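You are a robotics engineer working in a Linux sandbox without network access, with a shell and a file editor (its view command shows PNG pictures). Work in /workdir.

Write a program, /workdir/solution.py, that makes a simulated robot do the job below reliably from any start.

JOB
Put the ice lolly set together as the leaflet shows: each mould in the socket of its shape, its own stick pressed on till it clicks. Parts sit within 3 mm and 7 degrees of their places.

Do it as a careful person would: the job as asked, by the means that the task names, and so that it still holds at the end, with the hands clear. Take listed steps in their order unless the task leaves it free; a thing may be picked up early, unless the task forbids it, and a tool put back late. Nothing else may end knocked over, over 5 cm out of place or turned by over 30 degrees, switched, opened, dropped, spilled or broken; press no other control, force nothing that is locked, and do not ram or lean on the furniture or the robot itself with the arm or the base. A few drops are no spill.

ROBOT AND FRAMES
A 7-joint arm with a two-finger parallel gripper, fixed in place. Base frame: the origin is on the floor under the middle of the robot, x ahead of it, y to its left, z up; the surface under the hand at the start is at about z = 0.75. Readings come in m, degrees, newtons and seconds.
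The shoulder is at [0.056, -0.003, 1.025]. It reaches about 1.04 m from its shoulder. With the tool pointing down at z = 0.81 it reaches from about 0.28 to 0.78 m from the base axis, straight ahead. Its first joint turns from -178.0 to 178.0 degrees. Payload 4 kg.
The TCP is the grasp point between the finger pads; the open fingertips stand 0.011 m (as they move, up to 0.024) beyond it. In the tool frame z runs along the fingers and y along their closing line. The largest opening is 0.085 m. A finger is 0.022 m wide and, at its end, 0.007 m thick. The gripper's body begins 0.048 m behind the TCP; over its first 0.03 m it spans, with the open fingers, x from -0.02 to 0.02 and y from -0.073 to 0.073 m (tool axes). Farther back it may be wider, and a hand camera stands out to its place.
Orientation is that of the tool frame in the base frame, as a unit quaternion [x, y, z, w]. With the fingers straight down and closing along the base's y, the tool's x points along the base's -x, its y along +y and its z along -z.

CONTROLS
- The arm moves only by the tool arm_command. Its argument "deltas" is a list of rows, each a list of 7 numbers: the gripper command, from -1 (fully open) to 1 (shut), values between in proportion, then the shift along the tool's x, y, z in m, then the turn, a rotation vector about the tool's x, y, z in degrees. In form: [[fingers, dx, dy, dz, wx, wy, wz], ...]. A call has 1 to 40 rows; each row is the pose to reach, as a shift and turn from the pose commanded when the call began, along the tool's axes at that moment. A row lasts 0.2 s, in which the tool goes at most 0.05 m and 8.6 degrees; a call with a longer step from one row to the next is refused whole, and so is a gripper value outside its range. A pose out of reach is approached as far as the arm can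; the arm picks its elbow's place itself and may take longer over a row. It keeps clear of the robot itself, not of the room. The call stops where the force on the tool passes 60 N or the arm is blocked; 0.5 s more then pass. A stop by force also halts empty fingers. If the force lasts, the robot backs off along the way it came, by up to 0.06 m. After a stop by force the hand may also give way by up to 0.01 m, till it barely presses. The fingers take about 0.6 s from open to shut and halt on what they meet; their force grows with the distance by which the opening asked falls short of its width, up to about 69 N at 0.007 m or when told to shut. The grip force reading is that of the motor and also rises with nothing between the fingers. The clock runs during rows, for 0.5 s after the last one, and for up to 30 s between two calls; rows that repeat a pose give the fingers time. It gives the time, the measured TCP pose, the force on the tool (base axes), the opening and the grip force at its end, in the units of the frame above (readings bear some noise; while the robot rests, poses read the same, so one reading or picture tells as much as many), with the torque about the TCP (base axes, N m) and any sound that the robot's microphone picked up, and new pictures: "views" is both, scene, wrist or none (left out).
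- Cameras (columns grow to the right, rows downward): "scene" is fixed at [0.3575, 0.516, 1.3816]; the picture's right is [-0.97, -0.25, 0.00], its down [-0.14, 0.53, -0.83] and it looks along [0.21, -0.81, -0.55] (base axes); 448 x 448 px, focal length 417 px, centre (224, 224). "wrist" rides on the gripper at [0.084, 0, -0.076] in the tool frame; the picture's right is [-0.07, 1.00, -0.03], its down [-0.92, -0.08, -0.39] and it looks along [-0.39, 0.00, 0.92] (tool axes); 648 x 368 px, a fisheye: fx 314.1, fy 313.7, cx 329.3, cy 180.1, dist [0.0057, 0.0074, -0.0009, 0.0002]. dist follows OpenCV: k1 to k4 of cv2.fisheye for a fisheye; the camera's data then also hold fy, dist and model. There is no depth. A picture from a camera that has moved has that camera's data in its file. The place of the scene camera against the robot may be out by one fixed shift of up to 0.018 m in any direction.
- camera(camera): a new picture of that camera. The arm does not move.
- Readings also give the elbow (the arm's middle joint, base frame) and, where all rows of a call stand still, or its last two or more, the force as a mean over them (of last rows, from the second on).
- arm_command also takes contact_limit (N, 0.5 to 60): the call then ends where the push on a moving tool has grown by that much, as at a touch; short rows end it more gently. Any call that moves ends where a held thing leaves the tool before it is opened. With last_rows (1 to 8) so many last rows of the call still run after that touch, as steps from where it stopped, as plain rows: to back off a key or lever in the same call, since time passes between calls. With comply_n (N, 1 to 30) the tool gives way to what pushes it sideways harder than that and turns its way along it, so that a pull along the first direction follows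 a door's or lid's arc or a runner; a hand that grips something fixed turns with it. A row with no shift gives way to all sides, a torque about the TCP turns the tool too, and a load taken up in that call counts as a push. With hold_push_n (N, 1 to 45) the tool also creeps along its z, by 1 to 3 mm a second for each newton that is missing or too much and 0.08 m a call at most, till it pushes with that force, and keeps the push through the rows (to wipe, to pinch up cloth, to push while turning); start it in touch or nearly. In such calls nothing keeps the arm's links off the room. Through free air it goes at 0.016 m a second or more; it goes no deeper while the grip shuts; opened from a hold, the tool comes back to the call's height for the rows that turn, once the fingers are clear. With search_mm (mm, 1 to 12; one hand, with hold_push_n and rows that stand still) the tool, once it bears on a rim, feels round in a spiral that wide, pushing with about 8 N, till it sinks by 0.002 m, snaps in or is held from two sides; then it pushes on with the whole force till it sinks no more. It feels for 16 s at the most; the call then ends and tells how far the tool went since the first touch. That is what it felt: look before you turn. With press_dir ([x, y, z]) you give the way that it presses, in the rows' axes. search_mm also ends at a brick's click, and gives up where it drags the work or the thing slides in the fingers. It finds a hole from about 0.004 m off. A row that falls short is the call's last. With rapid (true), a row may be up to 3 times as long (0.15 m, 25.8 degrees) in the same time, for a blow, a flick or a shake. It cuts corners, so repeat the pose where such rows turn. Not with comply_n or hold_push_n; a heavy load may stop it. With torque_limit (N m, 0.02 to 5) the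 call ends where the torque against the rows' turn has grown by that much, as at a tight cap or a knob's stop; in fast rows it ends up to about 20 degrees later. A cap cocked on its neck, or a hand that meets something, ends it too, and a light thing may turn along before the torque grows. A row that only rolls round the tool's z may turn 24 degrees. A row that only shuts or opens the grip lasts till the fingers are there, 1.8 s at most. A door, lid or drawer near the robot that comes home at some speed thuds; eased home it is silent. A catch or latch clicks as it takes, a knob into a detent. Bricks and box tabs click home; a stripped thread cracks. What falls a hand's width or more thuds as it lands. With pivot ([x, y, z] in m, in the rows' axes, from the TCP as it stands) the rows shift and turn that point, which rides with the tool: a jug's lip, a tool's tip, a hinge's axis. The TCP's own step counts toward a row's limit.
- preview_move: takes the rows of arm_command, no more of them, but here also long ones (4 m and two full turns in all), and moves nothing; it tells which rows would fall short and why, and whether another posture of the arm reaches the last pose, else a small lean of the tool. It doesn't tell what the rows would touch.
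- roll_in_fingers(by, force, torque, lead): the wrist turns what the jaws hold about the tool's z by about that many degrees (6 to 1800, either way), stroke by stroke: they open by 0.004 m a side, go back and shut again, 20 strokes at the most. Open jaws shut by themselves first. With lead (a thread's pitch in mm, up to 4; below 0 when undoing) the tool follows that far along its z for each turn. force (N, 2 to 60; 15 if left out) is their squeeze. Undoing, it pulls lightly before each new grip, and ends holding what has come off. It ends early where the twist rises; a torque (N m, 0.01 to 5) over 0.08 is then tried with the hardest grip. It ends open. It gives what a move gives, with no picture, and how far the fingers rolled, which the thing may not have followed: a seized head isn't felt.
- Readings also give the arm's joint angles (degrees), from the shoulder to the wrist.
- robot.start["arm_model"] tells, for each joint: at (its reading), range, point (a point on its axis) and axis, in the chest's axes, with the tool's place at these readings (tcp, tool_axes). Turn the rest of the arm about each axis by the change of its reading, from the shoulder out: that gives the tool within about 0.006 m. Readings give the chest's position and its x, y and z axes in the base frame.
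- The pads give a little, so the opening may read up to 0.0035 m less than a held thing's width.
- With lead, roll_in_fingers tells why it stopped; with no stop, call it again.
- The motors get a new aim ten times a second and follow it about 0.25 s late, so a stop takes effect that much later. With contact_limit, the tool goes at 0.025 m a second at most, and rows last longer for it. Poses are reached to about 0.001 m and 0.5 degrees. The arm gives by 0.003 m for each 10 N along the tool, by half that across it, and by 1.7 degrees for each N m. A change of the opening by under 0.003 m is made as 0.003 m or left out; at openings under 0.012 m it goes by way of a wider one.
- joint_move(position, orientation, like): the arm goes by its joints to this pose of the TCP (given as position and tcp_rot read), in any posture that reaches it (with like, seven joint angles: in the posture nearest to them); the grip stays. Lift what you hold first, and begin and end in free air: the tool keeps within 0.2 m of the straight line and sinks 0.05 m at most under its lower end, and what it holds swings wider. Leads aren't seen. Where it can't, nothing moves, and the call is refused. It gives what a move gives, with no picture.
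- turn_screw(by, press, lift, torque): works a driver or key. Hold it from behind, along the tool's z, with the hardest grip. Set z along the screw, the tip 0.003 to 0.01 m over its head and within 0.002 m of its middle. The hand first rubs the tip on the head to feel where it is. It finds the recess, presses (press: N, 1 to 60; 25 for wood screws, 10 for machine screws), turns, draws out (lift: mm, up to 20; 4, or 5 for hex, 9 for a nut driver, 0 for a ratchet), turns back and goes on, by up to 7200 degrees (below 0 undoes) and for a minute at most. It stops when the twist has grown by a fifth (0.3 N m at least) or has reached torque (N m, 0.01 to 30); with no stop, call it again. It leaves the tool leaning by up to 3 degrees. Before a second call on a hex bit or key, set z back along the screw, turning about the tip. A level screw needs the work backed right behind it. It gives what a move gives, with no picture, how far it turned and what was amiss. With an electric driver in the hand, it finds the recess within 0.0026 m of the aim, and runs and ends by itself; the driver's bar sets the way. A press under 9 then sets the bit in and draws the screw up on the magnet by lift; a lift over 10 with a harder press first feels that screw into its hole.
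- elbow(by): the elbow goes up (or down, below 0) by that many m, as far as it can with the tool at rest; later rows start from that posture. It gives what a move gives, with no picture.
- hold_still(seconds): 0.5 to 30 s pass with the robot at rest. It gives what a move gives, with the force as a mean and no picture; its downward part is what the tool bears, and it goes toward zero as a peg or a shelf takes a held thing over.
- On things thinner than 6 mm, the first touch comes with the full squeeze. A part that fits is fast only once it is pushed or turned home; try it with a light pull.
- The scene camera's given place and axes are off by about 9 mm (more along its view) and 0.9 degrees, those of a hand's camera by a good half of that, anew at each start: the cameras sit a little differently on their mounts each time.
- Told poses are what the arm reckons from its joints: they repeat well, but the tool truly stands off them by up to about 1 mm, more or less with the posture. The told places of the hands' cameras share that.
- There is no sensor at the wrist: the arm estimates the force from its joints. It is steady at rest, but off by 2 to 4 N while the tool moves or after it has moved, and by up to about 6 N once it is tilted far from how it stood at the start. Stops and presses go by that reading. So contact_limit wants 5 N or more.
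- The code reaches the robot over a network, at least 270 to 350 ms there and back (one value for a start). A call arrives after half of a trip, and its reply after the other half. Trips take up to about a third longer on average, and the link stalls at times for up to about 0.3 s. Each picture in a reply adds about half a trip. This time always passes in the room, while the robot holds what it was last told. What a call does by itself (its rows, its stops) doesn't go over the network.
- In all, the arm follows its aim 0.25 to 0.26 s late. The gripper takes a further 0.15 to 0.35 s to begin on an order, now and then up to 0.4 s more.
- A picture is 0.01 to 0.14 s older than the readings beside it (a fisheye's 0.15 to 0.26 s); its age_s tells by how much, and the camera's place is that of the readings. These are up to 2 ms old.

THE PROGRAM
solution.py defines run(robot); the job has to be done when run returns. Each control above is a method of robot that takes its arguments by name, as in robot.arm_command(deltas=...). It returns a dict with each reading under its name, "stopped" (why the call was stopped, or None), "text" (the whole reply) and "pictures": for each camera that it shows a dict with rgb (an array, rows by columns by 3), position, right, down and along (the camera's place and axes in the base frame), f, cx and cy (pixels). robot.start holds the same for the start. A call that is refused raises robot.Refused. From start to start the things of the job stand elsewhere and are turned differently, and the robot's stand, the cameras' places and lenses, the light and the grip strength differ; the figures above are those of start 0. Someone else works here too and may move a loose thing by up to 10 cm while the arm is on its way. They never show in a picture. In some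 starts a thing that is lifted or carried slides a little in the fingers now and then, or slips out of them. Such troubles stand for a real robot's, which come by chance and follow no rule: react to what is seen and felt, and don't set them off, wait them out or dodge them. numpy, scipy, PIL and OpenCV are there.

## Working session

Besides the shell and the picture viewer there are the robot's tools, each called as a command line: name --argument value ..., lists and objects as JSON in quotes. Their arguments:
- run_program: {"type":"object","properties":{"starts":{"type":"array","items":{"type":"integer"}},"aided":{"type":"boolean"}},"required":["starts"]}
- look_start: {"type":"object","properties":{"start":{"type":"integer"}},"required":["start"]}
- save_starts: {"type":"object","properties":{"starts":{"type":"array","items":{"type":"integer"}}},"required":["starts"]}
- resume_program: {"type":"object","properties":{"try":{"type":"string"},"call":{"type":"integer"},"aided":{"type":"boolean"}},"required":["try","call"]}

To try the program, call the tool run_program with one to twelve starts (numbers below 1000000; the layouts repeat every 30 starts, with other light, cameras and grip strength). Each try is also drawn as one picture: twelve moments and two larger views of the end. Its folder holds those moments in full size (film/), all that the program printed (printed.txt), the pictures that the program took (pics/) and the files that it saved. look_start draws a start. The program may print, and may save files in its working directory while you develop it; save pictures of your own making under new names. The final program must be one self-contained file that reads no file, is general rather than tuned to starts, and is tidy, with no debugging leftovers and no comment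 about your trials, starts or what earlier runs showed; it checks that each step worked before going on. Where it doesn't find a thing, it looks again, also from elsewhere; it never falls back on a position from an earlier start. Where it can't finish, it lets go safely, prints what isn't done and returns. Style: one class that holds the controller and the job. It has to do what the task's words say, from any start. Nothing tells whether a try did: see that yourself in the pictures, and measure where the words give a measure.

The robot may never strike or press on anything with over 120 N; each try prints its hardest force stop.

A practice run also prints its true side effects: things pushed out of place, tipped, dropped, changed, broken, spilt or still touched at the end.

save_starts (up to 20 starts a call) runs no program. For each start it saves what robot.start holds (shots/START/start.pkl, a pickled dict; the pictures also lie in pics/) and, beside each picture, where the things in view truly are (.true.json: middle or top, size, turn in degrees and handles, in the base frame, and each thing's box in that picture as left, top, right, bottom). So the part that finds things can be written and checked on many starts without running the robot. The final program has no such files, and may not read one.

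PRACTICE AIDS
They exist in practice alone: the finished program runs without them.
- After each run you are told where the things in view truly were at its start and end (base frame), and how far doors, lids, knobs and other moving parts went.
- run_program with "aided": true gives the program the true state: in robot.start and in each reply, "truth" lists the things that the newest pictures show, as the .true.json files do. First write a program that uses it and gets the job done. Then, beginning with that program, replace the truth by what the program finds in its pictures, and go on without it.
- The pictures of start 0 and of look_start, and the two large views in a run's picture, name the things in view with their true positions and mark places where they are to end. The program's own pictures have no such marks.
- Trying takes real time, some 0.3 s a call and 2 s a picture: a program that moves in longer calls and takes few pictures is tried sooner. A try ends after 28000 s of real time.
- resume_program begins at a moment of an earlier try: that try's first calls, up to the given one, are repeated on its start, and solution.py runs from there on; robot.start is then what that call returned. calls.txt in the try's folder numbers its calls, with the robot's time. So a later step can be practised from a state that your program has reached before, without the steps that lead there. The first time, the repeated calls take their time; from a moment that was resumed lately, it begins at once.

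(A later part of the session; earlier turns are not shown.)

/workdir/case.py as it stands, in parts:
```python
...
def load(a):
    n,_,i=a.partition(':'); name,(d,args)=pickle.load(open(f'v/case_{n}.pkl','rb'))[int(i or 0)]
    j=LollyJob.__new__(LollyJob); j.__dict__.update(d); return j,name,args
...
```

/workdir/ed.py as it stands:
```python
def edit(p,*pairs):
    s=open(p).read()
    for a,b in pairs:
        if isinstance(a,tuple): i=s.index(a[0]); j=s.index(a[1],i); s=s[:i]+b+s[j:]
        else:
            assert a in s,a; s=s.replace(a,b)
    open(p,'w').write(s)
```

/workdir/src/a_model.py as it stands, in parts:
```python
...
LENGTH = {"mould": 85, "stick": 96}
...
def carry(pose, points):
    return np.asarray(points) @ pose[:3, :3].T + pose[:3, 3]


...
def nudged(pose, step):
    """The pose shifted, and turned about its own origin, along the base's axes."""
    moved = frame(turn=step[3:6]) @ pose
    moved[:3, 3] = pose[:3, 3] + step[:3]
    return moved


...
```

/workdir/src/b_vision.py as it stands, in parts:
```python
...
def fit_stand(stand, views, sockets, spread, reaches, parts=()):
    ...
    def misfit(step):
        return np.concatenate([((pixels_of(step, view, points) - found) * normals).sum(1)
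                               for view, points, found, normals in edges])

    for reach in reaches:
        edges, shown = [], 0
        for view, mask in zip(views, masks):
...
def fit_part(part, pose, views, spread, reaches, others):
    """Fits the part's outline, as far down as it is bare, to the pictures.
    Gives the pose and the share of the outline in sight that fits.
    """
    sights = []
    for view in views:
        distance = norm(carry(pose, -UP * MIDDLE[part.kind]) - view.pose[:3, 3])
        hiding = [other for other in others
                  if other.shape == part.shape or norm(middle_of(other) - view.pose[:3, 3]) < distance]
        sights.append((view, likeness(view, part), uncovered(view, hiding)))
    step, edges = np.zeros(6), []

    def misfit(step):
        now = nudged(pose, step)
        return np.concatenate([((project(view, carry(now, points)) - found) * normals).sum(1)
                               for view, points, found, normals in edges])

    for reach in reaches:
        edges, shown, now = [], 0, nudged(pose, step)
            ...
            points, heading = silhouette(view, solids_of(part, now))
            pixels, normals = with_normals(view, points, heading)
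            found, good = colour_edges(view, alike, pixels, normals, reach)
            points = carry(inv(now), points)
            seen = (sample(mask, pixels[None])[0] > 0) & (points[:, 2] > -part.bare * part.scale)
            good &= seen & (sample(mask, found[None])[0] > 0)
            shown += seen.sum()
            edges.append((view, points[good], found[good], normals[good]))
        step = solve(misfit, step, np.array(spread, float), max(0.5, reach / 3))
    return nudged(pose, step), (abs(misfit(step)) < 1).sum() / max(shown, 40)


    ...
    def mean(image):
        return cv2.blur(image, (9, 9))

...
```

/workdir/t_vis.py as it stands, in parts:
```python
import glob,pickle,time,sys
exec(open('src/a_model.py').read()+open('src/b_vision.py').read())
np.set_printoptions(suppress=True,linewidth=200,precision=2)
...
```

```bash
cd /workdir && cat showlog.py; python3 showlog.py 016_start3 212 222 | cut -c1-200; sed -n '/== stick flat/,/place ok/p' runs/016_start2/dev.txt | cut -c1-170 | sed -E 's/ +/ /g'; python3 - <<'E'
import pickle
s,L=pickle.load(open('runs/016_start3/log.pkl','rb'))
for i in (203,209,211,228):
    for t in L[i][2].get('truth',[]):
        if 'flat' in t['name'] or 'stand' in t['name']: print(i+1,{k:v for k,v in t.items() if k not in('box','boxes')})
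E
```

```text
import pickle,sys,numpy as np
s,L=pickle.load(open(f'runs/{sys.argv[1]}/log.pkl','rb'))
for i in range(int(sys.argv[2]),min(int(sys.argv[3]),len(L))+1):
    n,k,o=L[i-1]
    if isinstance(o,str): print(i,n,o); continue
    d=k.get('deltas',[[0]*7])
    print(i,o['clock'],n[:3],len(d),'ask %.1f'%(42.5*(1-d[-1][0])),{a:b for a,b in k.items() if a not in('deltas','position','orientation','like')},np.round(np.array(o['position'])*1000,1).tolist(),'F',o['ft_force'],'w',o['gripper_width'],o['gripper_force'],str(o['stopped'] or '')[:50],o.get('heard') or '')
212 459.4 arm 1 ask 5.0 {'views': 'wrist'} [494.4, -9.3, 952.6] F [1.0, -1.3, 0.4] w 0.0144 65.3  
213 461.2 arm 3 ask 5.0 {} [496.0, -8.3, 934.9] F [0.3, 0.8, -0.5] w 0.0144 65.0  
214 464.3 arm 11 ask 5.0 {'contact_limit': 7} [495.7, -8.4, 892.5] F [0.2, 0.0, 0.1] w 0.0144 65.0 stopped in row 11: the force on the tool changed b 
215 465.5 arm 2 ask 5.0 {} [495.3, -8.3, 895.5] F [-0.1, 0.6, -0.6] w 0.0144 64.5  
216 466.8 arm 2 ask 5.0 {} [495.3, -8.4, 895.3] F [-0.3, 0.4, -0.4] w 0.0144 65.1  
217 469.5 arm 21 ask 5.0 {'contact_limit': 7} [495.8, -8.1, 886.1] F [-0.1, -0.5, 0.3] w 0.0144 65.3 stopped in row 9: the force on the tool changed by 
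218 470.8 arm 2 ask 5.0 {} [495.5, -8.9, 888.6] F [0.8, -0.2, -1.0] w 0.0144 64.9  
219 472.0 arm 2 ask 5.0 {} [496.0, -9.3, 891.6] F [-0.6, 1.5, 0.1] w 0.0144 64.7  
220 473.3 arm 2 ask 5.0 {} [494.9, -9.3, 891.4] F [-0.3, 0.4, 0.1] w 0.0144 65.1  
221 477.7 arm 18 ask 5.0 {'contact_limit': 7} [494.7, -8.7, 872.1] F [-0.1, 1.0, 0.3] w 0.0144 64.7 stopped in row 18: the force on the tool changed b snap
222 478.9 arm 2 ask 5.0 {} [494.7, -8.8, 872.1] F [0.0, 0.8, 0.2] w 0.0144 64.8  
== stick flat call 300 clock 646.6 at [591.7 -44.2 874.2] tilt 1
 choose_grip tilt 0 cost 0.0 q [ -5. 39. 0. 83. 1. 57. -61.] t0.6
 measure #302 stick [1.0] d [0.3 1.4 1.7] [-2.1 -0.3 -0.1] err [ 0.7 -0.2 1. ] tilt 1.7/0
 measure #304 stick [1.0] d [ 0.1 -0.9 -1.5] [ 1.5 0.7 -0.1] err [ 0.2 0.3 -0.5] tilt 0.2/0
 pick w 16.8/17.0 F 49.1 q [ -4. 35. 2. 78. -1. 66. -60.]
 measure #310 stick* [1.0] d [-1.7 -0.7 -1. ] [ 0.7 -0.6 -0.2] err [-1. -0.4 -2.1] tilt 1.0/1
 measure_stand #310 [1.0, 0.84, 0.0, 0.95, 0.61] d [ 0.7 -0.1] 0.0 err [-0.2 -0.9 -0.7]
 measure #312 stick* [1.0] d [-0.8 -0. -0.7] [ 0.1 -1.4 0.5] err [-0.8 -0.5 -2.8] tilt 1.4/1
 measure_stand #312 [1.0, 0.75, 0.0, 0.95, 0.71] d [0.1 0. ] -0.1 err [-0. -0.9 -0.7]
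 #314 stopped in row 10: touch None [-0.7, 1.0, -0.8] 0.0168
 #317 stopped in row 8: touch None [0.0, -0.7, 2.6] 0.0168
 #321 stopped in row 7: touch None [0.6, 0.5, 1.8] 0.0168
 #325 stopped in row 10: touch None [-0.8, 0.0, 2.5] 0.0168
 #329 stopped in row 8: touch None [1.0, -0.4, 1.9] 0.0168
 #333 stopped in row 7: touch None [1.1, 0.8, 2.6] 0.0168
 #337 stopped in row 9: touch None [0.1, 1.3, 0.5] 0.0168
 #341 stopped in row 8: touch None [0.4, -0.8, 1.8] 0.0168
 push_home False off [ 2.4 -0.3 11.8] F [1.3, -0.4, 0.7] q [-32. 44. -9. 68. 8. 69. 20.]
 measure #345 stick* [0.76, 0.77] d [-0.2 0. 0.1] [ 0.6 0.2 -0.5] err [-0.9 -0.1 -2.8] tilt 0.9/3
 measure_stand #345 [1.0, 0.06, 0.0, 0.84, 0.69] d [0.3 0.3] -0.2 err [ 0.3 -0.6 -0.7]
 measure #348 stick* [0.77, 0.77] d [ 0.1 -0.7 0.5] [0.4 0. 0.3] err [-0.2 0.3 -1.4] tilt 6.5/5
 measure #350 stick* [0.77, 0.75] d [-0.5 0.6 -0.3] [-0.2 -0.6 -0.4] err [ 0.3 -0.1 -2.7] tilt 7.1/5
 measure #352 stick* [0.77, 0.77] d [-0.1 -0.5 -0.5] [ 0.5 -0.4 -0.1] err [ 0.6 0.4 -2.5] tilt 7.4/5
 measure #354 stick* [0.77, 0.76] d [-0.3 0.1 0. ] [-0.2 -0.2 -0.1] err [ 0.5 0.5 -2.9] tilt 8.1/5
 measure #356 stick* [0.78, 0.76] d [0.3 0.3 0.1] [-0.3 0.7 0. ] err [-1. 0.6 -2.8] tilt 7.0/5
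 measure #358 stick* [0.76, 0.76] d [ 0. -0. 0.4] [ 0.3 -0. -0.4] err [ 0.2 0.4 -1.9] tilt 7.3/5
 measure #360 stick* [0.77, 0.77] d [0.6 1.3 0.9] [-1.1 0.9 0.1] err [-0.2 0.2 -1.6] tilt 6.2/5
 measure #362 stick* [0.75, 0.75] d [0.4 0.2 0.1] [-1.3 0.1 -0.1] err [ 0.3 -0.2 -2. ] tilt 26.5/27
 measure #364 stick* [0.76, 0.76] d [-0.3 0.2 0.5] [-0.6 0.4 -0.1] err [-0.6 0.2 -1.8] tilt 25.7/27
 measure #366 stick* [0.77, 0.77] d [0. 0.6 0.5] [-0.5 -0.4 0.1] err [-0.3 0.2 -1.1] tilt 26.2/27
 measure #368 stick* [0.76, 0.76] d [-0.2 -0.4 -0.9] [ 0.5 -0. -0.3] err [-0.2 0.3 -1.8] tilt 26.2/27
 measure #370 stick* [0.74, 0.74] d [-0.1 -0.1 -0.2] [-0.2 -0.2 0.8] err [ 0.2 0.3 -2.3] tilt 26.3/26
 measure #372 stick* [0.76, 0.76] d [ 0.1 -0.2 -0.4] [-0.6 -0.5 -0.1] err [-0.3 -0.5 -1.7] tilt 27.6/27
 measure #374 stick* [0.75, 0.76] d [0.4 0.2 0.9] [ 0.3 0.4 -0.3] err [ 0.3 -1. -0.8] tilt 26.8/27
 measure_stand #374 [0.82, 0.0, 0.87, 0.89, 0.94] d [-0.2 -0.9] 0.1 err [ 0.1 -1.6 -0.7]
 take_stock #374 stand [ 559.1 -304.6 780.4] [ 0. 0. -2.6] k 1.063 parts 9 fs:1.00/27 ss:0.99/1 ts:0.98/0 rs:0.96/1
 measure #377 stick* [0.76, 0.76] d [-1.2 -0.4 -0.6] [ 0.4 -0.8 -0.7] err [-0.2 0.2 -2. ] tilt 1.1/0
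 measure_stand #377 [1.0, 0.67, 0.0, 0.8, 0.79] d [-0.1 1. ] -0.2 err [ 0. -0.5 -0.7]
 measure #379 stick* [0.77, 0.75] d [-0.6 0.1 -0.6] [ 0.1 -1. 0.5] err [-0.7 -0.4 -2.9] tilt 1.1/1
 measure_stand #379 [1.0, 0.54, 0.0, 0.84, 0.83] d [ 0.1 -0.1] 0.1 err [ 0.1 -0.6 -0.7]
 #384 stopped in row 9: touch None [0.0, 0.6, 2.3] 0.0168
 #388 stopped in row 7: touch None [-0.6, -0.3, 2.1] 0.0168
 #392 stopped in row 9: touch None [-0.8, -0.2, 1.2] 0.0168
 #396 stopped in row 8: touch None [2.0, -0.1, 1.7] 0.0168
 #400 stopped in row 8: touch None [0.1, 0.9, 0.5] 0.0168
 #404 stopped in row 9: touch None [0.0, -0.7, 0.0] 0.0168
 #410 None snap [0.8, 1.7, 7.4] 0.0168
 push_home True off [-2.4 -0.9 -0.8] F [0.8, 1.7, 7.4] q [-32. 44. -9. 71. 8. 66. 20.]
 let_go [0.84, 0.25]
 measure_stand #418 [1.0, 0.85, 0.85, 0.92, 0.57] d [-0.2 -0.4] 0.1 err [-0.1 -1. -0.7]
 place ok
204 {'name': 'lolly stand', 'centre': [0.519, 0.002, 0.762], 'size': [0.18, 0.113, 0.032], 'yaw': 114.0, 'tilt': 0, 'foot_top_z': [0.746, 0.778]}
204 {'name': 'flat lolly mould', 'centre': [0.495, -0.009, 0.791], 'size': [0.043, 0.024, 0.08], 'yaw': 114.0, 'tilt': 0, 'foot_top_z': [0.751, 0.831]}
204 {'name': 'flat lolly stick', 'centre': [0.556, 0.33, 0.816], 'size': [0.051, 0.032, 0.09], 'yaw': -60.0, 'tilt': 0, 'foot_top_z': [0.771, 0.861]}
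210 {'name': 'lolly stand', 'centre': [0.519, 0.002, 0.762], 'size': [0.18, 0.113, 0.032], 'yaw': 114.0, 'tilt': 0, 'foot_top_z': [0.746, 0.778]}
210 {'name': 'flat lolly mould', 'centre': [0.495, -0.009, 0.791], 'size': [0.043, 0.024, 0.08], 'yaw': 114.0, 'tilt': 0, 'foot_top_z': [0.751, 0.831]}
210 {'name': 'flat lolly stick', 'centre': [0.495, -0.008, 0.947], 'size': [0.051, 0.032, 0.09], 'yaw': -66.0, 'tilt': 1, 'foot_top_z': [0.901, 0.992]}
212 {'name': 'lolly stand', 'centre': [0.519, 0.002, 0.762], 'size': [0.18, 0.113, 0.032], 'yaw': 114.0, 'tilt': 0, 'foot_top_z': [0.746, 0.778]}
212 {'name': 'flat lolly mould', 'centre': [0.495, -0.009, 0.791], 'size': [0.043, 0.024, 0.08], 'yaw': 114.0, 'tilt': 0, 'foot_top_z': [0.751, 0.831]}
212 {'name': 'flat lolly stick', 'centre': [0.494, -0.009, 0.907], 'size': [0.051, 0.032, 0.09], 'yaw': -66.0, 'tilt': 0, 'foot_top_z': [0.862, 0.952]}
229 {'name': 'lolly stand', 'centre': [0.519, 0.002, 0.762], 'size': [0.18, 0.113, 0.032], 'yaw': 114.0, 'tilt': 0, 'foot_top_z': [0.746, 0.778]}
229 {'name': 'flat lolly mould', 'centre': [0.494, -0.009, 0.791], 'size': [0.043, 0.024, 0.08], 'yaw': 114.0, 'tilt': 0, 'foot_top_z': [0.751, 0.831]}
229 {'name': 'flat lolly stick', 'centre': [0.494, -0.009, 0.827], 'size': [0.051, 0.032, 0.09], 'yaw': -66.0, 'tilt': 0, 'foot_top_z': [0.782, 0.872]}
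```

```bash
cd /workdir && ls runs/016_start2/film runs/016_start3/film; python3 - <<'E'
import pickle,cv2,numpy as np,glob
s,L=pickle.load(open('runs/016_start2/log.pkl','rb'))
ims=[cv2.imdecode(L[i-1][2]['pictures']['wrist']['rgb'],1)[...,::-1] for i in (312,345)]
a=np.hstack([cv2.resize(im[60:368,200:460],None,fx=2.5,fy=2.5,interpolation=cv2.INTER_CUBIC) for im in ims])
cv2.imwrite('v/a.png',a)
for f in glob.glob('runs/016_start2/film/*')[:1]: print(cv2.imread(f).shape)
E
python3 showlog.py 016_start2 312 342 | cut -c1-120 | grep -E "contact|views"; python3 showlog.py 016_start2 380 411 | cut -c1-120 | grep -E "contact|views|^4(09|10|11)"
```

```text
runs/016_start2/film:
00_0s.png
01_44s.png
02_87s.png
03_137s.png
04_190s.png
05_270s.png
06_337s.png
07_466s.png
08_645s.png
09_800s.png
10_937s.png
11_1040s.png

runs/016_start3/film:
00_0s.png
01_27s.png
02_54s.png
03_90s.png
04_127s.png
05_164s.png
06_210s.png
07_267s.png
08_332s.png
09_433s.png
10_536s.png
11_650s.png
(400, 640, 3)
312 673.2 arm 1 ask 7.0 {'views': 'wrist'} [561.1, -272.2, 967.9] F [0.9, 0.1, 0.9] w 0.0168 49.7  
314 678.0 arm 11 ask 7.0 {'contact_limit': 7} [562.6, -272.6, 911.0] F [-0.7, 1.0, -0.8] w 0.0168 49.4 stopped in row 10
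317 683.2 arm 23 ask 7.0 {'contact_limit': 7} [563.2, -272.7, 907.1] F [0.0, -0.7, 2.6] w 0.0168 49.3 stopped in row 8: 
321 689.7 arm 22 ask 7.0 {'contact_limit': 7} [560.8, -273.3, 907.7] F [0.6, 0.5, 1.8] w 0.0168 48.9 stopped in row 7: t
325 696.6 arm 22 ask 7.0 {'contact_limit': 7} [564.2, -272.2, 902.8] F [-0.8, 0.0, 2.5] w 0.0168 48.7 stopped in row 10:
329 703.2 arm 19 ask 7.0 {'contact_limit': 7} [562.7, -271.2, 901.8] F [1.0, -0.4, 1.9] w 0.0168 48.8 stopped in row 8: 
333 709.5 arm 18 ask 7.0 {'contact_limit': 7} [562.8, -273.9, 901.7] F [1.1, 0.8, 2.6] w 0.0168 49.2 stopped in row 7: t
337 716.1 arm 18 ask 7.0 {'contact_limit': 7} [559.6, -272.4, 899.0] F [0.1, 1.3, 0.5] w 0.0168 48.6 stopped in row 9: t
341 722.7 arm 17 ask 7.0 {'contact_limit': 7} [564.8, -273.0, 897.7] F [0.4, -0.8, 1.8] w 0.0168 49.5 stopped in row 8: 
381 809.7 arm 11 ask 7.0 {'contact_limit': 7} [562.5, -272.6, 901.5] F [0.2, 0.0, 1.4] w 0.0168 48.8  
384 815.0 arm 17 ask 7.0 {'contact_limit': 7} [563.0, -272.6, 896.6] F [0.0, 0.6, 2.3] w 0.0168 49.1 stopped in row 9: t
388 821.2 arm 15 ask 7.0 {'contact_limit': 7} [561.8, -272.3, 896.7] F [-0.6, -0.3, 2.1] w 0.0168 49.0 stopped in row 7:
392 828.0 arm 15 ask 7.0 {'contact_limit': 7} [564.3, -272.4, 894.8] F [-0.8, -0.2, 1.2] w 0.0168 49.0 stopped in row 9:
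396 834.5 arm 14 ask 7.0 {'contact_limit': 7} [563.6, -271.3, 894.0] F [2.0, -0.1, 1.7] w 0.0168 49.1 stopped in row 8: 
400 841.1 arm 13 ask 7.0 {'contact_limit': 7} [562.5, -273.6, 893.8] F [0.1, 0.9, 0.5] w 0.0168 49.1 stopped in row 8: t
404 847.8 arm 13 ask 7.0 {'contact_limit': 7} [561.1, -272.9, 891.4] F [0.0, -0.7, 0.0] w 0.0168 49.6 stopped in row 9: 
409 854.5 arm 2 ask 7.0 {} [560.3, -273.3, 888.5] F [0.8, 1.4, 6.7] w 0.0168 49.4  
410 855.8 arm 2 ask 7.0 {} [560.5, -273.3, 887.6] F [0.8, 1.7, 7.4] w 0.0168 49.0  snap
411 857.1 arm 2 ask 7.0 {} [560.4, -273.3, 887.7] F [1.1, 1.4, 5.6] w 0.0168 49.2  
```

View /workdir/v/a.png

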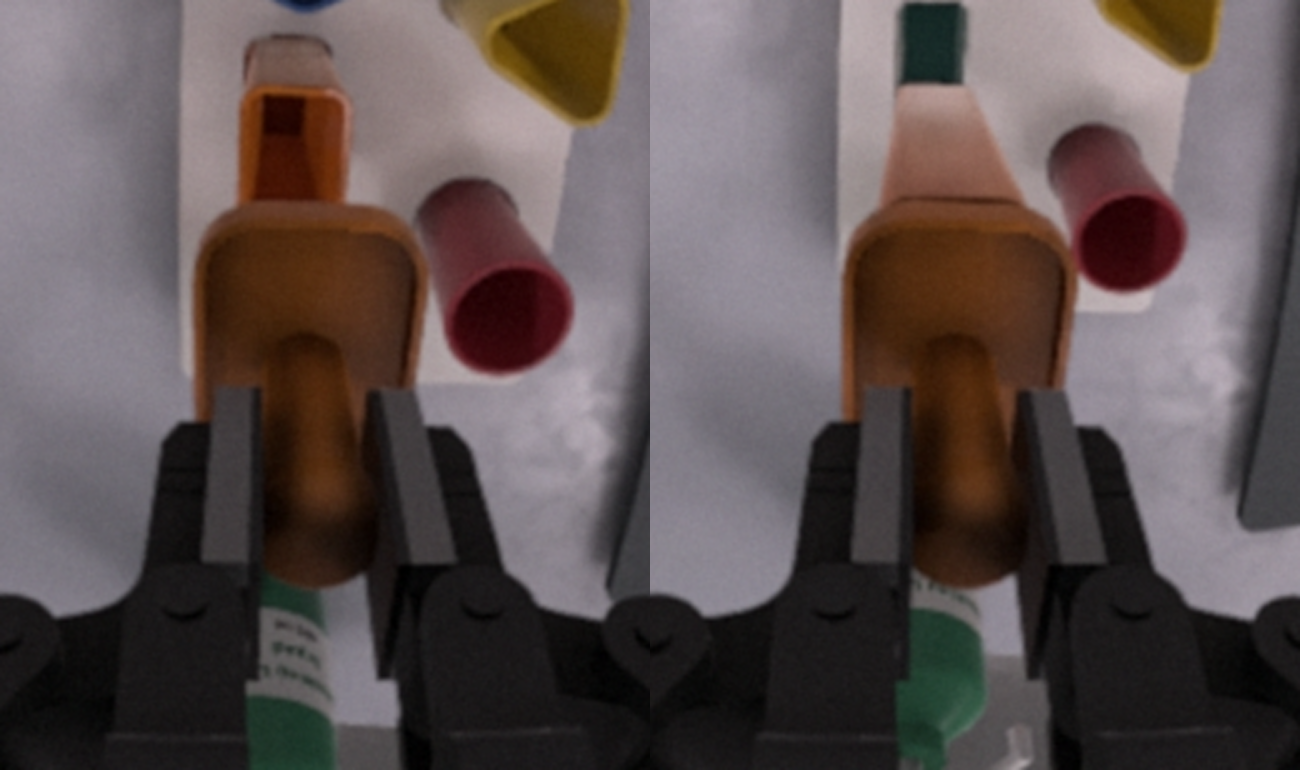

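```bash
cd /workdir && python3 - <<'E'
import pickle,cv2,numpy as np
s,L=pickle.load(open('runs/016_start2/log.pkl','rb'))
for i in (312,345,377,379,416,418):
    o=L[i-1][2]
    for t in o.get('truth',[]):
        if 'flat' in t['name']: print(i,o['position'],t['name'],t['centre'],t['yaw'],t['tilt'],t['foot_top_z'])
a=cv2.imread('runs/016_start2/film/09_800s.png'); b=cv2.imread('runs/016_start3/film/11_650s.png')
cv2.imwrite('v/a.png',np.hstack([a,b]))
E
```

```text
312 [0.5611, -0.2722, 0.9679] flat lolly mould [0.561, -0.273, 0.796] -2.0 0 [0.751, 0.841]
312 [0.5611, -0.2722, 0.9679] flat lolly stick [0.561, -0.272, 0.918] 178.0 1 [0.866, 0.969]
345 [0.5629, -0.2724, 1.0088] flat lolly mould [0.56, -0.272, 0.908] -2.0 3 [0.862, 0.955]
345 [0.5629, -0.2724, 1.0088] flat lolly stick [0.561, -0.272, 0.959] 177.0 3 [0.906, 1.011]
377 [0.5607, -0.2738, 1.0072] flat lolly mould [0.561, -0.274, 0.906] -2.0 1 [0.861, 0.952]
377 [0.5607, -0.2738, 1.0072] flat lolly stick [0.56, -0.274, 0.957] 177.0 0 [0.906, 1.008]
379 [0.5616, -0.272, 0.9679] flat lolly mould [0.56, -0.273, 0.867] -2.0 2 [0.821, 0.913]
379 [0.5616, -0.272, 0.9679] flat lolly stick [0.561, -0.272, 0.918] 178.0 1 [0.866, 0.969]
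416 [0.5601, -0.2732, 0.9014] flat lolly mould [0.56, -0.273, 0.796] -3.0 0 [0.751, 0.841]
416 [0.5601, -0.2732, 0.9014] flat lolly stick [0.56, -0.273, 0.837] 177.0 1 [0.786, 0.889]
418 [0.5615, -0.2719, 0.9461] flat lolly mould [0.56, -0.273, 0.796] -3.0 0 [0.751, 0.841]
418 [0.5615, -0.2719, 0.9461] flat lolly stick [0.56, -0.273, 0.837] 177.0 1 [0.786, 0.889]
```

View /workdir/v/a.png

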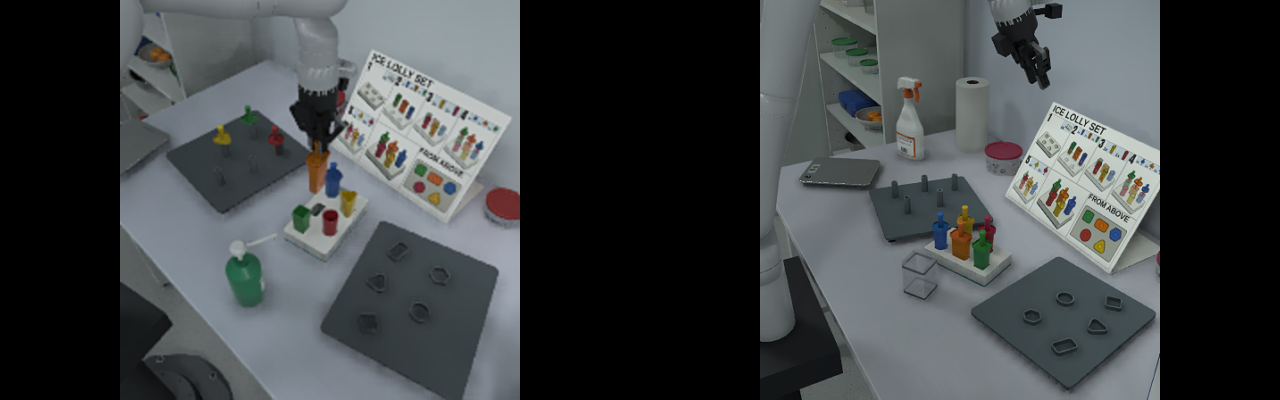

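```bash
cd /workdir && python3 - <<'E'
import pickle,glob
for f in sorted(glob.glob('runs/01[1-6]*/log.pkl')):
    try: s,L=pickle.load(open(f,'rb'))
    except Exception as e: continue
    out=[]
    for i,e in enumerate(L):
        if len(e)==3 and isinstance(e[2],dict) and 'snap' in str(e[2].get('heard')): out.append((i+1,'S' if e[2]['stopped'] else '',L[i-1][2]['ft_force'][2],e[2]['ft_force'][2]))
    print(f,out)
E
sed -n '/== mould round/,/place ok/p' runs/016_start2/dev.txt | cut -c1-150 | sed -E 's/ +/ /g' | grep -v "mould\* \[.*tilt [0-9.]*/[5-9]\|/2[0-9]" | head -32; python3 showlog.py 016_start2 158 190 | cut -c1-120 | grep -E "contact|views"
```

```text
runs/012_start1/log.pkl []
runs/013_start1/log.pkl [(220, 'S', 4.7, 2.8), (241, 'S', 5.2, 1.7), (261, 'S', 4.3, 1.1)]
runs/013_start2/log.pkl [(420, 'S', 2.5, 3.1)]
runs/016_start2/log.pkl [(292, '', 6.2, 6.2), (410, '', 6.7, 7.4), (435, 'S', 0.6, 3.8), (464, '', 5.3, 7.5), (489, 'S', 0.7, 1.8)]
runs/016_start3/log.pkl [(192, 'S', 0.2, 2.1), (221, 'S', 0.1, 0.3), (246, 'S', 0.7, 0.4), (271, 'S', -0.8, 1.6), (296, 'S', -0.4, 0.0)]
runs/016_start6/log.pkl []
== mould round call 146 clock 331.5 at [ 548. -607.2 858.7] tilt 0
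 choose_grip tilt 25 cost 1.3 q [-50. 57. 0. 55. 3. 43. -7.] t0.7
 measure #148 mould [1.0] d [0.1 0.7 0.5] [-0.1 0.2 0.1] err [-0.7 0.6 0.9] tilt 0.2/0
 measure #150 mould [1.0] d [-0. -0.1 -0.6] [-1.5 0.1 -0.1] err [-0.8 -0.7 0.4] tilt 1.3/0
 pick w 37.2/38.3 F 33.1 q [-47. 53. 8. 53. -4. 49. -3.]
 measure #156 mould* [0.84, 1.0] d [-0.3 0.2 -2.9] [ 6.4 -0.1 -2.2] err [-0.7 4.5 -2.7] tilt 6.5/1
 measure_stand #156 [0.96, 0.0, 0.72, 0.94, 0.93] d [0.4 0. ] -0.2 err [-0. -0.2 -0.7]
 measure_stand #158 [0.98, 0.0, 0.69, 0.86, 0.82] d [-0.1 0.2] -0.0 err [-0.1 -0. -0.7]
 #163 stopped in row 11: touch None [0.3, 1.1, 2.8] 0.0372
 #167 stopped in row 7: touch None [0.2, 0.5, 1.1] 0.0368
 #171 stopped in row 6: touch None [0.4, -0.4, 2.5] 0.0368
 #175 stopped in row 7: touch None [-0.3, -1.9, 2.3] 0.0368
 #179 stopped in row 7: touch None [0.0, -0.1, 2.2] 0.0368
 #183 stopped in row 7: touch None [0.0, -0.5, 1.3] 0.0368
 #187 stopped in row 7: touch None [-0.9, 0.6, 1.8] 0.0368
 push_home False off [ 1.1 -3. 30.7] F [0.3, 1.0, 0.1] q [ -2. 38. 30. 103. 17. 25. -63.]
 measure_stand #191 [1.0, 0.0, 0.7, 0.85, 0.3] d [ 0.3 -0.1] 0.1 err [ 0.2 -0.1 -0.7]
 measure #209 mould* [0.79, 1.0] d [-0.3 -0.1 1.3] [4.1 0.6 1.1] err [ 0.1 -1. -0.7] tilt 10.8/11
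 measure #211 mould* [0.87] d [ 0.1 0.3 -0.2] [-0.6 1. -0.4] err [-1. -1.4 -0.9] tilt 10.3/11
 measure #213 mould* [0.99] d [ 0.2 -0. 0.6] [ 0.3 -1.3 -0.7] err [-0.1 -0.4 -0.1] tilt 10.5/11
 measure #215 mould* [1.0] d [-0.1 -0.3 -0.5] [-0.2 0.1 0.9] err [ 0. -1. -0.8] tilt 10.9/11
 measure #217 mould* [0.82, 0.93] d [-0.2 0.2 -0.7] [-0.7 1.3 -0.5] err [-2.2 -1.2 -1.1] tilt 11.7/11
 measure #219 mould* [0.81, 0.84] d [ 0.2 -0.6 0. ] [ 0.5 1.3 -1.7] err [-3.2 0. -1.7] tilt 11.7/11
 measure #221 mould* [0.98] d [0.1 0.1 0.9] [-1.3 -2.6 2. ] err [-1.1 -0.7 -0.8] tilt 11.2/11
 measure_stand #221 [0.85, 0.98, 0.92, 0.97, 1.0] d [-0.1 -0.5] -0.1 err [ 0.2 -0.6 -0.7]
 take_stock #221 stand [ 559.2 -303.6 780.4] [ 0. 0. -2.5] k 1.063 parts 10 rm:1.00/11 ts:1.00/0 hs:1.00/0 ss:0.97/1 fs:0.99/0 rs:1.00/0
 measure #224 mould* [0.85, 0.99] d [ 0.1 0.1 -0.4] [ 1.2 -0. -0.3] err [-0.6 1.6 -0.9] tilt 1.5/0
 measure_stand #224 [0.98, 0.38, 0.97, 0.86, 0.77] d [-0.2 0.3] 0.0 err [-0. -0.2 -0.7]
 measure #226 mould* [1.0] d [-0.2 0. 0.3] [ 0.6 -0.6 -0.8] err [-0.4 2. -1.4] tilt 0.8/1
 measure_stand #226 [0.98, 0.35, 0.73, 0.79, 1.0] d [-0.1 0.1] 0.0 err [-0.1 -0.2 -0.7]
 #231 stopped in row 32: touch None [1.0, 0.6, 2.3] 0.0368
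 push_home True off [ 0. -0.1 0.2] F [1.0, 0.6, 2.3] q [-13. 38. 16. 103. 29. 24. -72.]
158 358.5 arm 1 ask 31.3 {'views': 'wrist'} [519.4, -328.6, 924.4] F [-0.2, -1.5, 0.5] w 0.0372 33.3  
160 362.6 arm 6 ask 31.3 {'contact_limit': 7} [518.7, -328.3, 882.8] F [1.3, -0.3, 3.1] w 0.0372 32.8  
163 368.5 arm 33 ask 31.3 {'contact_limit': 7} [519.0, -328.0, 873.2] F [0.3, 1.1, 2.8] w 0.0372 33.1 stopped in row 11:
167 374.8 arm 28 ask 31.3 {'contact_limit': 7} [518.7, -326.8, 872.8] F [0.2, 0.5, 1.1] w 0.0368 30.2 stopped in row 7: 
171 381.0 arm 28 ask 31.3 {'contact_limit': 7} [519.2, -329.4, 873.2] F [0.4, -0.4, 2.5] w 0.0368 30.8 stopped in row 6:
175 387.1 arm 28 ask 31.3 {'contact_limit': 7} [520.0, -328.2, 872.9] F [-0.3, -1.9, 2.3] w 0.0368 31.0 stopped in row 7
179 393.3 arm 28 ask 31.3 {'contact_limit': 7} [517.0, -328.3, 873.1] F [0.0, -0.1, 2.2] w 0.0368 31.1 stopped in row 7:
183 399.6 arm 28 ask 31.3 {'contact_limit': 7} [518.0, -325.3, 872.1] F [0.0, -0.5, 1.3] w 0.0368 31.1 stopped in row 7:
187 405.9 arm 28 ask 31.3 {'contact_limit': 7} [519.5, -330.9, 873.6] F [-0.9, 0.6, 1.8] w 0.0368 30.5 stopped in row 7:
```

```bash
cd /workdir && cat > slides.py <<'E'
# slides.py RUN.. : true centre of the held part in the tool frame, where it changed by over 1.5 mm
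import pickle,sys,numpy as np
from scipy.spatial.transform import Rotation as R
np.set_printoptions(precision=1,suppress=True)
for run in sys.argv[1:]:
    s,L=pickle.load(open(f'runs/{run}/log.pkl','rb')); T={}; ref=None
    for i,(n,k,o) in enumerate(L):
        if isinstance(o,str): continue
        new={t['name']:t for t in o.get('truth',[]) if t['name'].endswith(('mould','stick'))} if o.get('pictures') else {}
        loc=lambda t:R.from_quat(o['tcp_rot']).inv().apply(np.array(t['centre'])-o['position'])*1000
        ask=42.5*(1-k['deltas'][-1][0]) if 'deltas' in k else ask
        holding=o['gripper_width']*1000>ask+3
        if holding and ref is None:
            name=min(T,key=lambda m:np.linalg.norm(loc(T[m])-[0,0,45])); ref=loc(T[name])
        elif not holding: ref=None
        elif name in new and np.linalg.norm(loc(new[name])-ref)>1.8:
            print(run,i+1,name,ref,'->',loc(new[name])-ref,'tilt',new[name]['tilt']); ref=loc(new[name])
        T.update(new)
E
python3 slides.py 012_start1 013_start1 013_start2 016_start2 016_start3 016_start6; ls runs | tail -20
```

```text
013_start1 139 square lolly mould [18.1 -1.2 46.7] -> [ 1.2 -3.   2.6] tilt 7
013_start1 303 triangle lolly stick [-5.7 -0.5 43.3] -> [-0.6  0.8  2.1] tilt 18
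013_start1 425 triangle lolly stick [-5.4 -0.6 43.4] -> [-1.5  0.3  3. ] tilt 13
013_start2 71 flat lolly mould [-10.9  -0.1  47.1] -> [ 1.6 -0.4 -4. ] tilt 0
013_start2 179 round lolly mould [-15.1  -1.   44.1] -> [ 0.2  0.5 -3.5] tilt 3
013_start2 208 round lolly mould [-14.9  -0.5  40.6] -> [ 1. -0. -3.] tilt 0
013_start2 225 round lolly mould [-13.9  -0.5  37.6] -> [ 0.7  0.7 -2.5] tilt 2
013_start2 252 round lolly mould [-13.2   0.2  35.1] -> [ 0.9  0.2 -2. ] tilt 10
013_start2 266 round lolly mould [-12.4   0.4  33.1] -> [ 1.7 -0.3 -3.1] tilt 11
013_start2 355 round lolly mould [-15.3  -0.3  45.1] -> [ 1.1  0.3 -3.7] tilt 2
013_start2 361 round lolly mould [-14.2   0.1  41.4] -> [ 1.3 -0.4 -4. ] tilt 1
013_start2 366 round lolly mould [-12.8  -0.4  37.4] -> [ 0.9  0.7 -2.9] tilt 10
013_start2 392 round lolly mould [-11.9   0.3  34.4] -> [ 0.  -0.3 -2.2] tilt 0
013_start2 546 hexagon lolly stick [-3.1  0.  49.6] -> [-0.2  0.4 -2.6] tilt 18
016_start2 52 hexagon lolly mould [-9.9 -0.2 48. ] -> [ 2.8  0.4 -8.5] tilt 1
016_start2 279 hexagon lolly stick [-3.1 -0.2 50.8] -> [-0.7  0.   1.7] tilt 22
016_start3 158 round lolly mould [-0.6 -0.9 44.2] -> [ 0.4  0.7 -3.2] tilt 1
008_start29
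008_start30
009_start10
010_start12
010_start14
010_start25
010_start27
010_start28
010_start3
010_start5
010_start9
011_start1
012_start1
013_start1
013_start2
014_start1
015_start1
016_start2
016_start3
016_start6
```

```bash
cd /workdir && for r in 016_start2 016_start3 016_start6; do c=$(grep -A2 "^ *pick " runs/$r/dev.txt | grep -o "measure #[0-9]* [a-z]*\*" | grep -o "[0-9]*"); echo $r $c; timeout 250 python3 replay.py $r $c > /dev/null; done; ls v/case_016* | wc -l
```

```text
016_start2 52 77 102 131 156 250 310 428 454 482
016_start3 55 80 105 133 158 185 210 239 264 289
016_start6 53 79 105 135 162 188 366 546 726 906 1086
34
```

```bash
cd /workdir && cat > t_held.py <<'E'
import pickle,numpy as np,glob,re,sys,copy
exec(''.join(open(f).read() for f in sorted(glob.glob('src/[a-f]_*.py'))))
np.set_printoptions(precision=1,suppress=True)
C={'016_start2':[52,77,102,131,156,250,310,428,454,482],'016_start3':[55,80,105,133,158,185,210,239,264,289],'016_start6':[53,79,105,135,162,188]}
V=[None,[2,2,2,2,2,4],[.5,.5,2,.3,.3,1],[.2,.2,2,.2,.2,1],[.1,.1,2,.1,.1,.5]]
tot=[[] for v in V]
for run,calls in C.items():
    s,L=pickle.load(open(f'runs/{run}/log.pkl','rb'))
    for c in calls:
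        name,(J,(part,views))=pickle.load(open(f'v/case_{run}_{c}.pkl','rb'))[0]
        t=[t for t in L[c-1][2]['truth'] if t['name']==f'{part.shape} lolly {part.kind}']
        if not t: continue
        line=f'{run[-1]} {c} {part.shape[0]}{part.kind[0]} g{np.degrees(np.arcsin(part.in_hand[0,2])):.0f}'
        for k,v in enumerate(V):
            pose,fit=(part.pose,0) if v is None else fit_part(part,part.pose,views,v,(8,5,3,2,2),[])
            e=carry(pose,[0,0,-LENGTH[part.kind]/2*part.scale])-np.array(t[0]['centre'])*1000
            line+=f' | {fit:.2f} {norm(e[:2]):.1f} {e[2]:+.1f}'; tot[k].append((norm(e[:2]),e[2]))
        print(line)
print([np.sqrt((np.array(t)**2).mean(0)).round(2).tolist() for t in tot])
E
python3 t_held.py
```

```text
2 52 hm g15 | 0.00 0.3 -8.0 | 0.43 1.6 -7.6 | 0.42 1.3 -5.6 | 0.54 0.6 +0.6 | 0.56 0.5 +0.8
2 77 fm g15 | 0.00 0.6 +0.8 | 0.49 0.7 -0.8 | 0.48 0.6 -0.7 | 0.48 0.3 -0.3 | 0.32 0.2 +0.4
2 102 sm g-0 | 0.00 0.7 +1.2 | 1.00 1.3 -0.2 | 1.00 1.3 -0.2 | 0.98 1.0 +0.2 | 0.83 0.5 +0.6
2 131 tm g5 | 0.00 1.3 -0.4 | 0.64 2.5 -0.6 | 0.63 2.4 -0.8 | 0.61 1.8 -0.1 | 0.50 1.6 +0.2
2 156 rm g25 | 0.00 0.9 -0.1 | 0.84 2.0 -1.6 | 0.71 1.4 -1.8 | 0.48 1.2 -1.7 | 0.34 1.0 -1.1
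2 250 hs g5 | 0.00 0.9 -0.6 | 0.96 0.8 -2.2 | 0.95 0.8 -1.8 | 0.96 0.8 -1.5 | 0.88 0.7 -1.1
2 310 fs g-0 | 0.00 0.3 -1.1 | 0.86 1.0 -2.1 | 0.85 1.1 -1.6 | 0.82 0.8 -1.2 | 0.72 0.4 -0.7
2 428 ss g5 | 0.00 0.5 -1.6 | 0.68 1.3 -2.6 | 0.61 1.4 -2.4 | 0.62 1.1 -1.9 | 0.24 0.9 -1.1
2 454 ts g5 | 0.00 0.1 -1.0 | 0.86 0.7 -1.2 | 0.84 0.8 -0.7 | 0.82 0.7 -0.6 | 0.72 0.4 -0.5
2 482 rs g-0 | 0.00 0.7 -1.0 | 0.95 0.3 -1.4 | 0.95 0.3 -1.4 | 0.95 0.2 -1.1 | 0.84 0.4 -0.7
3 55 hm g0 | 0.00 0.9 +1.2 | 0.94 1.1 -1.3 | 0.92 1.2 -1.5 | 0.73 0.6 -0.5 | 0.37 0.7 +0.0
3 80 fm g-0 | 0.00 1.3 +1.3 | 0.80 1.0 +0.1 | 0.76 0.7 +0.1 | 0.56 0.4 +1.0 | 0.48 1.0 +1.5
3 105 sm g15 | 0.00 0.5 +1.6 | 0.92 1.0 +0.0 | 0.92 1.0 +0.1 | 0.93 0.9 +0.2 | 0.92 0.8 +0.4
3 133 tm g5 | 0.00 1.0 +0.4 | 0.55 1.3 +0.4 | 0.54 1.3 +0.4 | 0.52 1.2 +0.7 | 0.51 1.1 +0.8
3 158 rm g0 | 0.00 0.6 -2.3 | 0.80 0.9 +1.2 | 0.85 1.6 +0.7 | 0.79 1.4 +0.8 | 0.64 0.9 +1.0
3 185 hs g-0 | 0.00 0.4 -0.1 | 0.90 0.9 -1.0 | 0.91 0.9 -0.9 | 0.89 0.9 -0.7 | 0.90 0.7 -0.6
3 210 fs g0 | 0.00 1.1 -0.2 | 0.97 0.9 -0.6 | 0.91 0.9 -0.6 | 0.87 0.9 -0.6 | 0.87 1.0 -0.7
3 239 ss g-0 | 0.00 0.3 -0.1 | 0.95 0.5 -0.1 | 0.95 0.4 +0.1 | 0.95 0.4 +0.2 | 0.96 0.3 +0.3
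3 264 ts g-0 | 0.00 1.0 +0.3 | 0.82 1.0 +0.3 | 0.82 1.2 +0.1 | 0.82 1.1 +0.3 | 0.84 1.0 +0.4
3 289 rs g0 | 0.00 0.7 +0.2 | 0.93 0.4 -0.1 | 0.92 0.4 -0.1 | 0.92 0.4 -0.1 | 0.90 0.4 -0.1
6 53 hm g0 | 0.00 1.8 +1.3 | 1.00 0.3 +0.5 | 0.99 0.3 +0.1 | 0.88 0.5 +0.5 | 0.59 1.5 +1.0
6 79 fm g-5 | 0.00 0.8 -1.3 | 1.00 1.4 -0.0 | 1.00 1.5 -0.1 | 0.81 0.8 +0.4 | 0.58 0.6 +1.1
6 105 sm g-0 | 0.00 0.5 +0.4 | 1.00 1.7 -0.9 | 1.00 1.7 -0.9 | 0.99 1.4 -0.6 | 0.87 1.0 -0.3
6 135 tm g0 | 0.00 0.8 +0.5 | 0.90 1.9 -1.3 | 0.70 2.1 -2.2 | 0.64 1.1 -1.4 | 0.57 0.9 -1.4
6 162 rm g0 | 0.00 0.3 +0.5 | 0.82 0.7 -1.8 | 0.84 1.1 -2.4 | 0.75 0.8 -1.8 | 0.63 0.5 -0.4
6 188 hs g25 | 0.00 0.9 +1.0 | 0.69 0.4 -2.0 | 0.69 0.4 -2.0 | 0.69 0.5 -1.8 | 0.64 0.7 -1.3
[[0.82, 1.84], [1.19, 1.93], [1.2, 1.63], [0.91, 0.98], [0.82, 0.82]]
```

```bash
cd /workdir && cp src/b_vision.py v/b_vision.bak && python3 - <<'E'
from ed import edit
edit('src/b_vision.py',
("""    return nudged(pose, step), (abs(misfit(step)) < 1).sum() / max(shown, 40)
""","""    slack = np.concatenate([np.maximum(0.7 * view.focal[0] / norm(carry(view.eye @ now, points), axis=1), 1)
                            for view, points, _, _ in edges])
    return nudged(pose, step), (abs(misfit(step)) < slack).sum() / max(shown, 40)
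"""))
E
sed -i 's/^V=.*/V=[None,[8]*6,[2,2,2,2,2,4],[.15,.15,4,.15,.15,.7]]/; s/(8,5,3,2,2)/(16,12,8,5,3,3)/' t_held.py; python3 t_held.py > v/t1.txt
python3 - <<'E'
from ed import edit
edit('src/b_vision.py',
("    step, edges = np.zeros(6), []","    step, edges = np.zeros(7), []"),
("""- found) * normals).sum(1)
                               for view, points, found, normals in edges])

    for reach in reaches:
        edges, shown, now""","""- found) * normals).sum(1)
                               for view, points, found, normals in edges]) + step[6]

    for reach in reaches:
        edges, shown, now"""),
("np.array(spread, float), max(0.5, reach / 3))","np.r_[spread, 0.3], max(0.5, reach / 3))"))
E
python3 t_held.py > v/t2.txt; paste v/t1.txt <(cut -d'|' -f3- v/t2.txt)
```

```text
2 52 hm g15 | 0.00 0.3 -8.0 | 0.60 1.9 -2.1 | 0.60 2.0 -2.4 | 0.60 0.5 +0.8	 0.60 1.8 -2.0 | 0.60 2.2 -2.6 | 0.59 0.3 +1.2
2 77 fm g15 | 0.00 0.6 +0.8 | 0.51 0.8 -0.8 | 0.51 0.8 -0.8 | 0.50 0.3 -0.2	 0.51 0.8 -0.8 | 0.51 0.8 -0.7 | 0.48 0.3 +0.9
2 102 sm g-0 | 0.00 0.7 +1.2 | 1.00 1.3 -0.2 | 1.00 1.3 -0.2 | 0.98 0.9 +0.3	 1.00 1.3 -0.2 | 1.00 1.2 -0.1 | 0.98 0.3 +1.0
2 131 tm g5 | 0.00 1.3 -0.4 | 0.65 2.5 -0.5 | 0.65 2.5 -0.6 | 0.62 1.8 -0.0	 0.65 2.5 -0.5 | 0.65 2.5 -0.5 | 0.62 1.5 +0.6
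2 156 rm g25 | 0.00 0.9 -0.1 | 1.00 4.7 -2.7 | 0.88 2.0 -1.7 | 0.58 1.2 -1.9	 1.00 4.7 -2.6 | 0.88 2.0 -1.5 | 0.63 0.9 -0.3
2 250 hs g5 | 0.00 0.9 -0.6 | 0.96 0.8 -2.5 | 0.96 0.8 -2.3 | 0.96 0.8 -1.4	 0.96 0.8 -2.5 | 0.97 0.7 -2.0 | 0.96 0.6 -1.0
2 310 fs g-0 | 0.00 0.3 -1.1 | 0.86 0.9 -2.7 | 0.86 1.0 -2.2 | 0.84 0.7 -1.1	 0.86 0.8 -2.3 | 0.86 0.8 -1.7 | 0.84 0.4 -0.4
2 428 ss g5 | 0.00 0.5 -1.6 | 0.69 1.2 -2.7 | 0.69 1.2 -2.6 | 0.70 1.1 -1.6	 0.69 1.1 -2.8 | 0.69 1.2 -2.5 | 0.66 0.9 -1.1
2 454 ts g5 | 0.00 0.1 -1.0 | 0.89 0.7 -2.4 | 0.89 0.7 -1.3 | 0.87 0.7 -0.5	 0.89 0.7 -2.4 | 0.89 0.7 -1.2 | 0.88 0.6 -0.4
2 482 rs g-0 | 0.00 0.7 -1.0 | 0.98 0.3 -1.4 | 0.98 0.3 -1.4 | 0.96 0.2 -1.1	 0.97 0.4 -1.6 | 0.98 0.4 -1.4 | 0.95 0.3 -0.7
3 55 hm g0 | 0.00 0.9 +1.2 | 0.97 1.1 -1.3 | 0.98 1.1 -1.2 | 0.83 0.6 -0.5	 0.96 1.5 -1.7 | 0.96 1.2 -1.4 | 0.80 0.5 +0.1
3 80 fm g-0 | 0.00 1.3 +1.3 | 0.81 1.1 +0.1 | 0.80 1.1 +0.1 | 0.74 0.4 +1.0	 0.80 1.1 +0.1 | 0.79 0.9 +0.3 | 0.72 1.0 +2.0
3 105 sm g15 | 0.00 0.5 +1.6 | 0.94 1.0 -0.1 | 0.95 1.0 -0.0 | 0.95 0.9 +0.3	 0.94 1.0 +0.0 | 0.93 0.9 +0.2 | 0.93 0.6 +0.7
3 133 tm g5 | 0.00 1.0 +0.4 | 0.57 1.3 +0.9 | 0.57 1.3 +0.5 | 0.54 1.2 +0.7	 0.57 1.3 +0.9 | 0.57 1.3 +0.5 | 0.54 1.1 +0.9
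3 158 rm g0 | 0.00 0.6 -2.3 | 0.90 1.4 +0.8 | 0.91 1.5 +0.7 | 0.90 1.4 +0.7	 0.88 1.8 +0.3 | 0.90 1.9 +0.0 | 0.89 1.1 +1.2
3 185 hs g-0 | 0.00 0.4 -0.1 | 0.91 0.9 -0.9 | 0.92 0.9 -0.9 | 0.90 0.8 -0.7	 0.91 0.9 -1.1 | 0.91 0.9 -1.0 | 0.90 0.8 -0.6
3 210 fs g0 | 0.00 1.1 -0.2 | 0.98 0.9 -0.6 | 0.98 0.9 -0.6 | 0.96 0.9 -0.6	 0.96 1.2 -1.2 | 0.96 1.2 -1.1 | 0.97 1.0 -0.8
3 239 ss g-0 | 0.00 0.3 -0.1 | 0.95 0.5 -0.1 | 0.95 0.5 -0.1 | 0.96 0.3 +0.3	 0.96 0.6 -0.3 | 0.96 0.6 -0.3 | 0.96 0.3 +0.3
3 264 ts g-0 | 0.00 1.0 +0.3 | 0.82 1.0 +0.1 | 0.81 1.0 +0.1 | 0.84 1.0 +0.4	 0.82 1.5 -0.5 | 0.85 1.3 -0.1 | 0.84 1.0 +0.4
3 289 rs g0 | 0.00 0.7 +0.2 | 0.94 0.4 -0.0 | 0.95 0.4 -0.1 | 0.93 0.4 -0.1	 0.94 0.5 -0.1 | 0.95 0.4 -0.1 | 0.93 0.4 -0.1
6 53 hm g0 | 0.00 1.8 +1.3 | 1.00 0.3 +0.5 | 1.00 0.3 +0.5 | 0.89 0.6 +0.6	 1.00 0.2 +0.2 | 1.00 0.2 +0.3 | 0.86 1.2 +1.3
6 79 fm g-5 | 0.00 0.8 -1.3 | 0.99 1.4 +0.0 | 1.00 1.4 -0.0 | 0.89 0.6 +0.6	 1.00 1.0 +0.4 | 1.00 1.1 +0.3 | 0.88 0.4 +1.4
6 105 sm g-0 | 0.00 0.5 +0.4 | 1.00 1.7 -0.9 | 1.00 1.7 -0.9 | 1.00 1.3 -0.6	 1.00 1.7 -1.0 | 1.00 1.6 -0.8 | 0.99 1.1 -0.1
6 135 tm g0 | 0.00 0.8 +0.5 | 0.92 1.7 -1.0 | 0.94 1.8 -1.2 | 0.70 1.1 -1.4	 0.94 2.0 -1.4 | 0.92 2.0 -1.4 | 0.70 1.0 -1.0
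6 162 rm g0 | 0.00 0.3 +0.5 | 0.96 1.0 -2.2 | 0.95 1.0 -2.2 | 0.95 0.8 -1.7	 0.94 1.7 -3.0 | 0.95 1.2 -2.4 | 0.93 0.4 -1.4
6 188 hs g25 | 0.00 0.9 +1.0 | 0.34 2.8 -1.2 | 0.57 1.5 -0.8 | 0.69 0.5 -1.9	 0.40 3.1 -0.8 | 0.54 1.6 -0.5 | 0.69 0.6 -1.1
[[0.82, 1.84], [1.57, 1.44], [1.28, 1.25], [0.89, 0.97]]	[[0.82, 1.84], [1.66, 1.52], [1.32, 1.25], [0.8, 0.93]]
```

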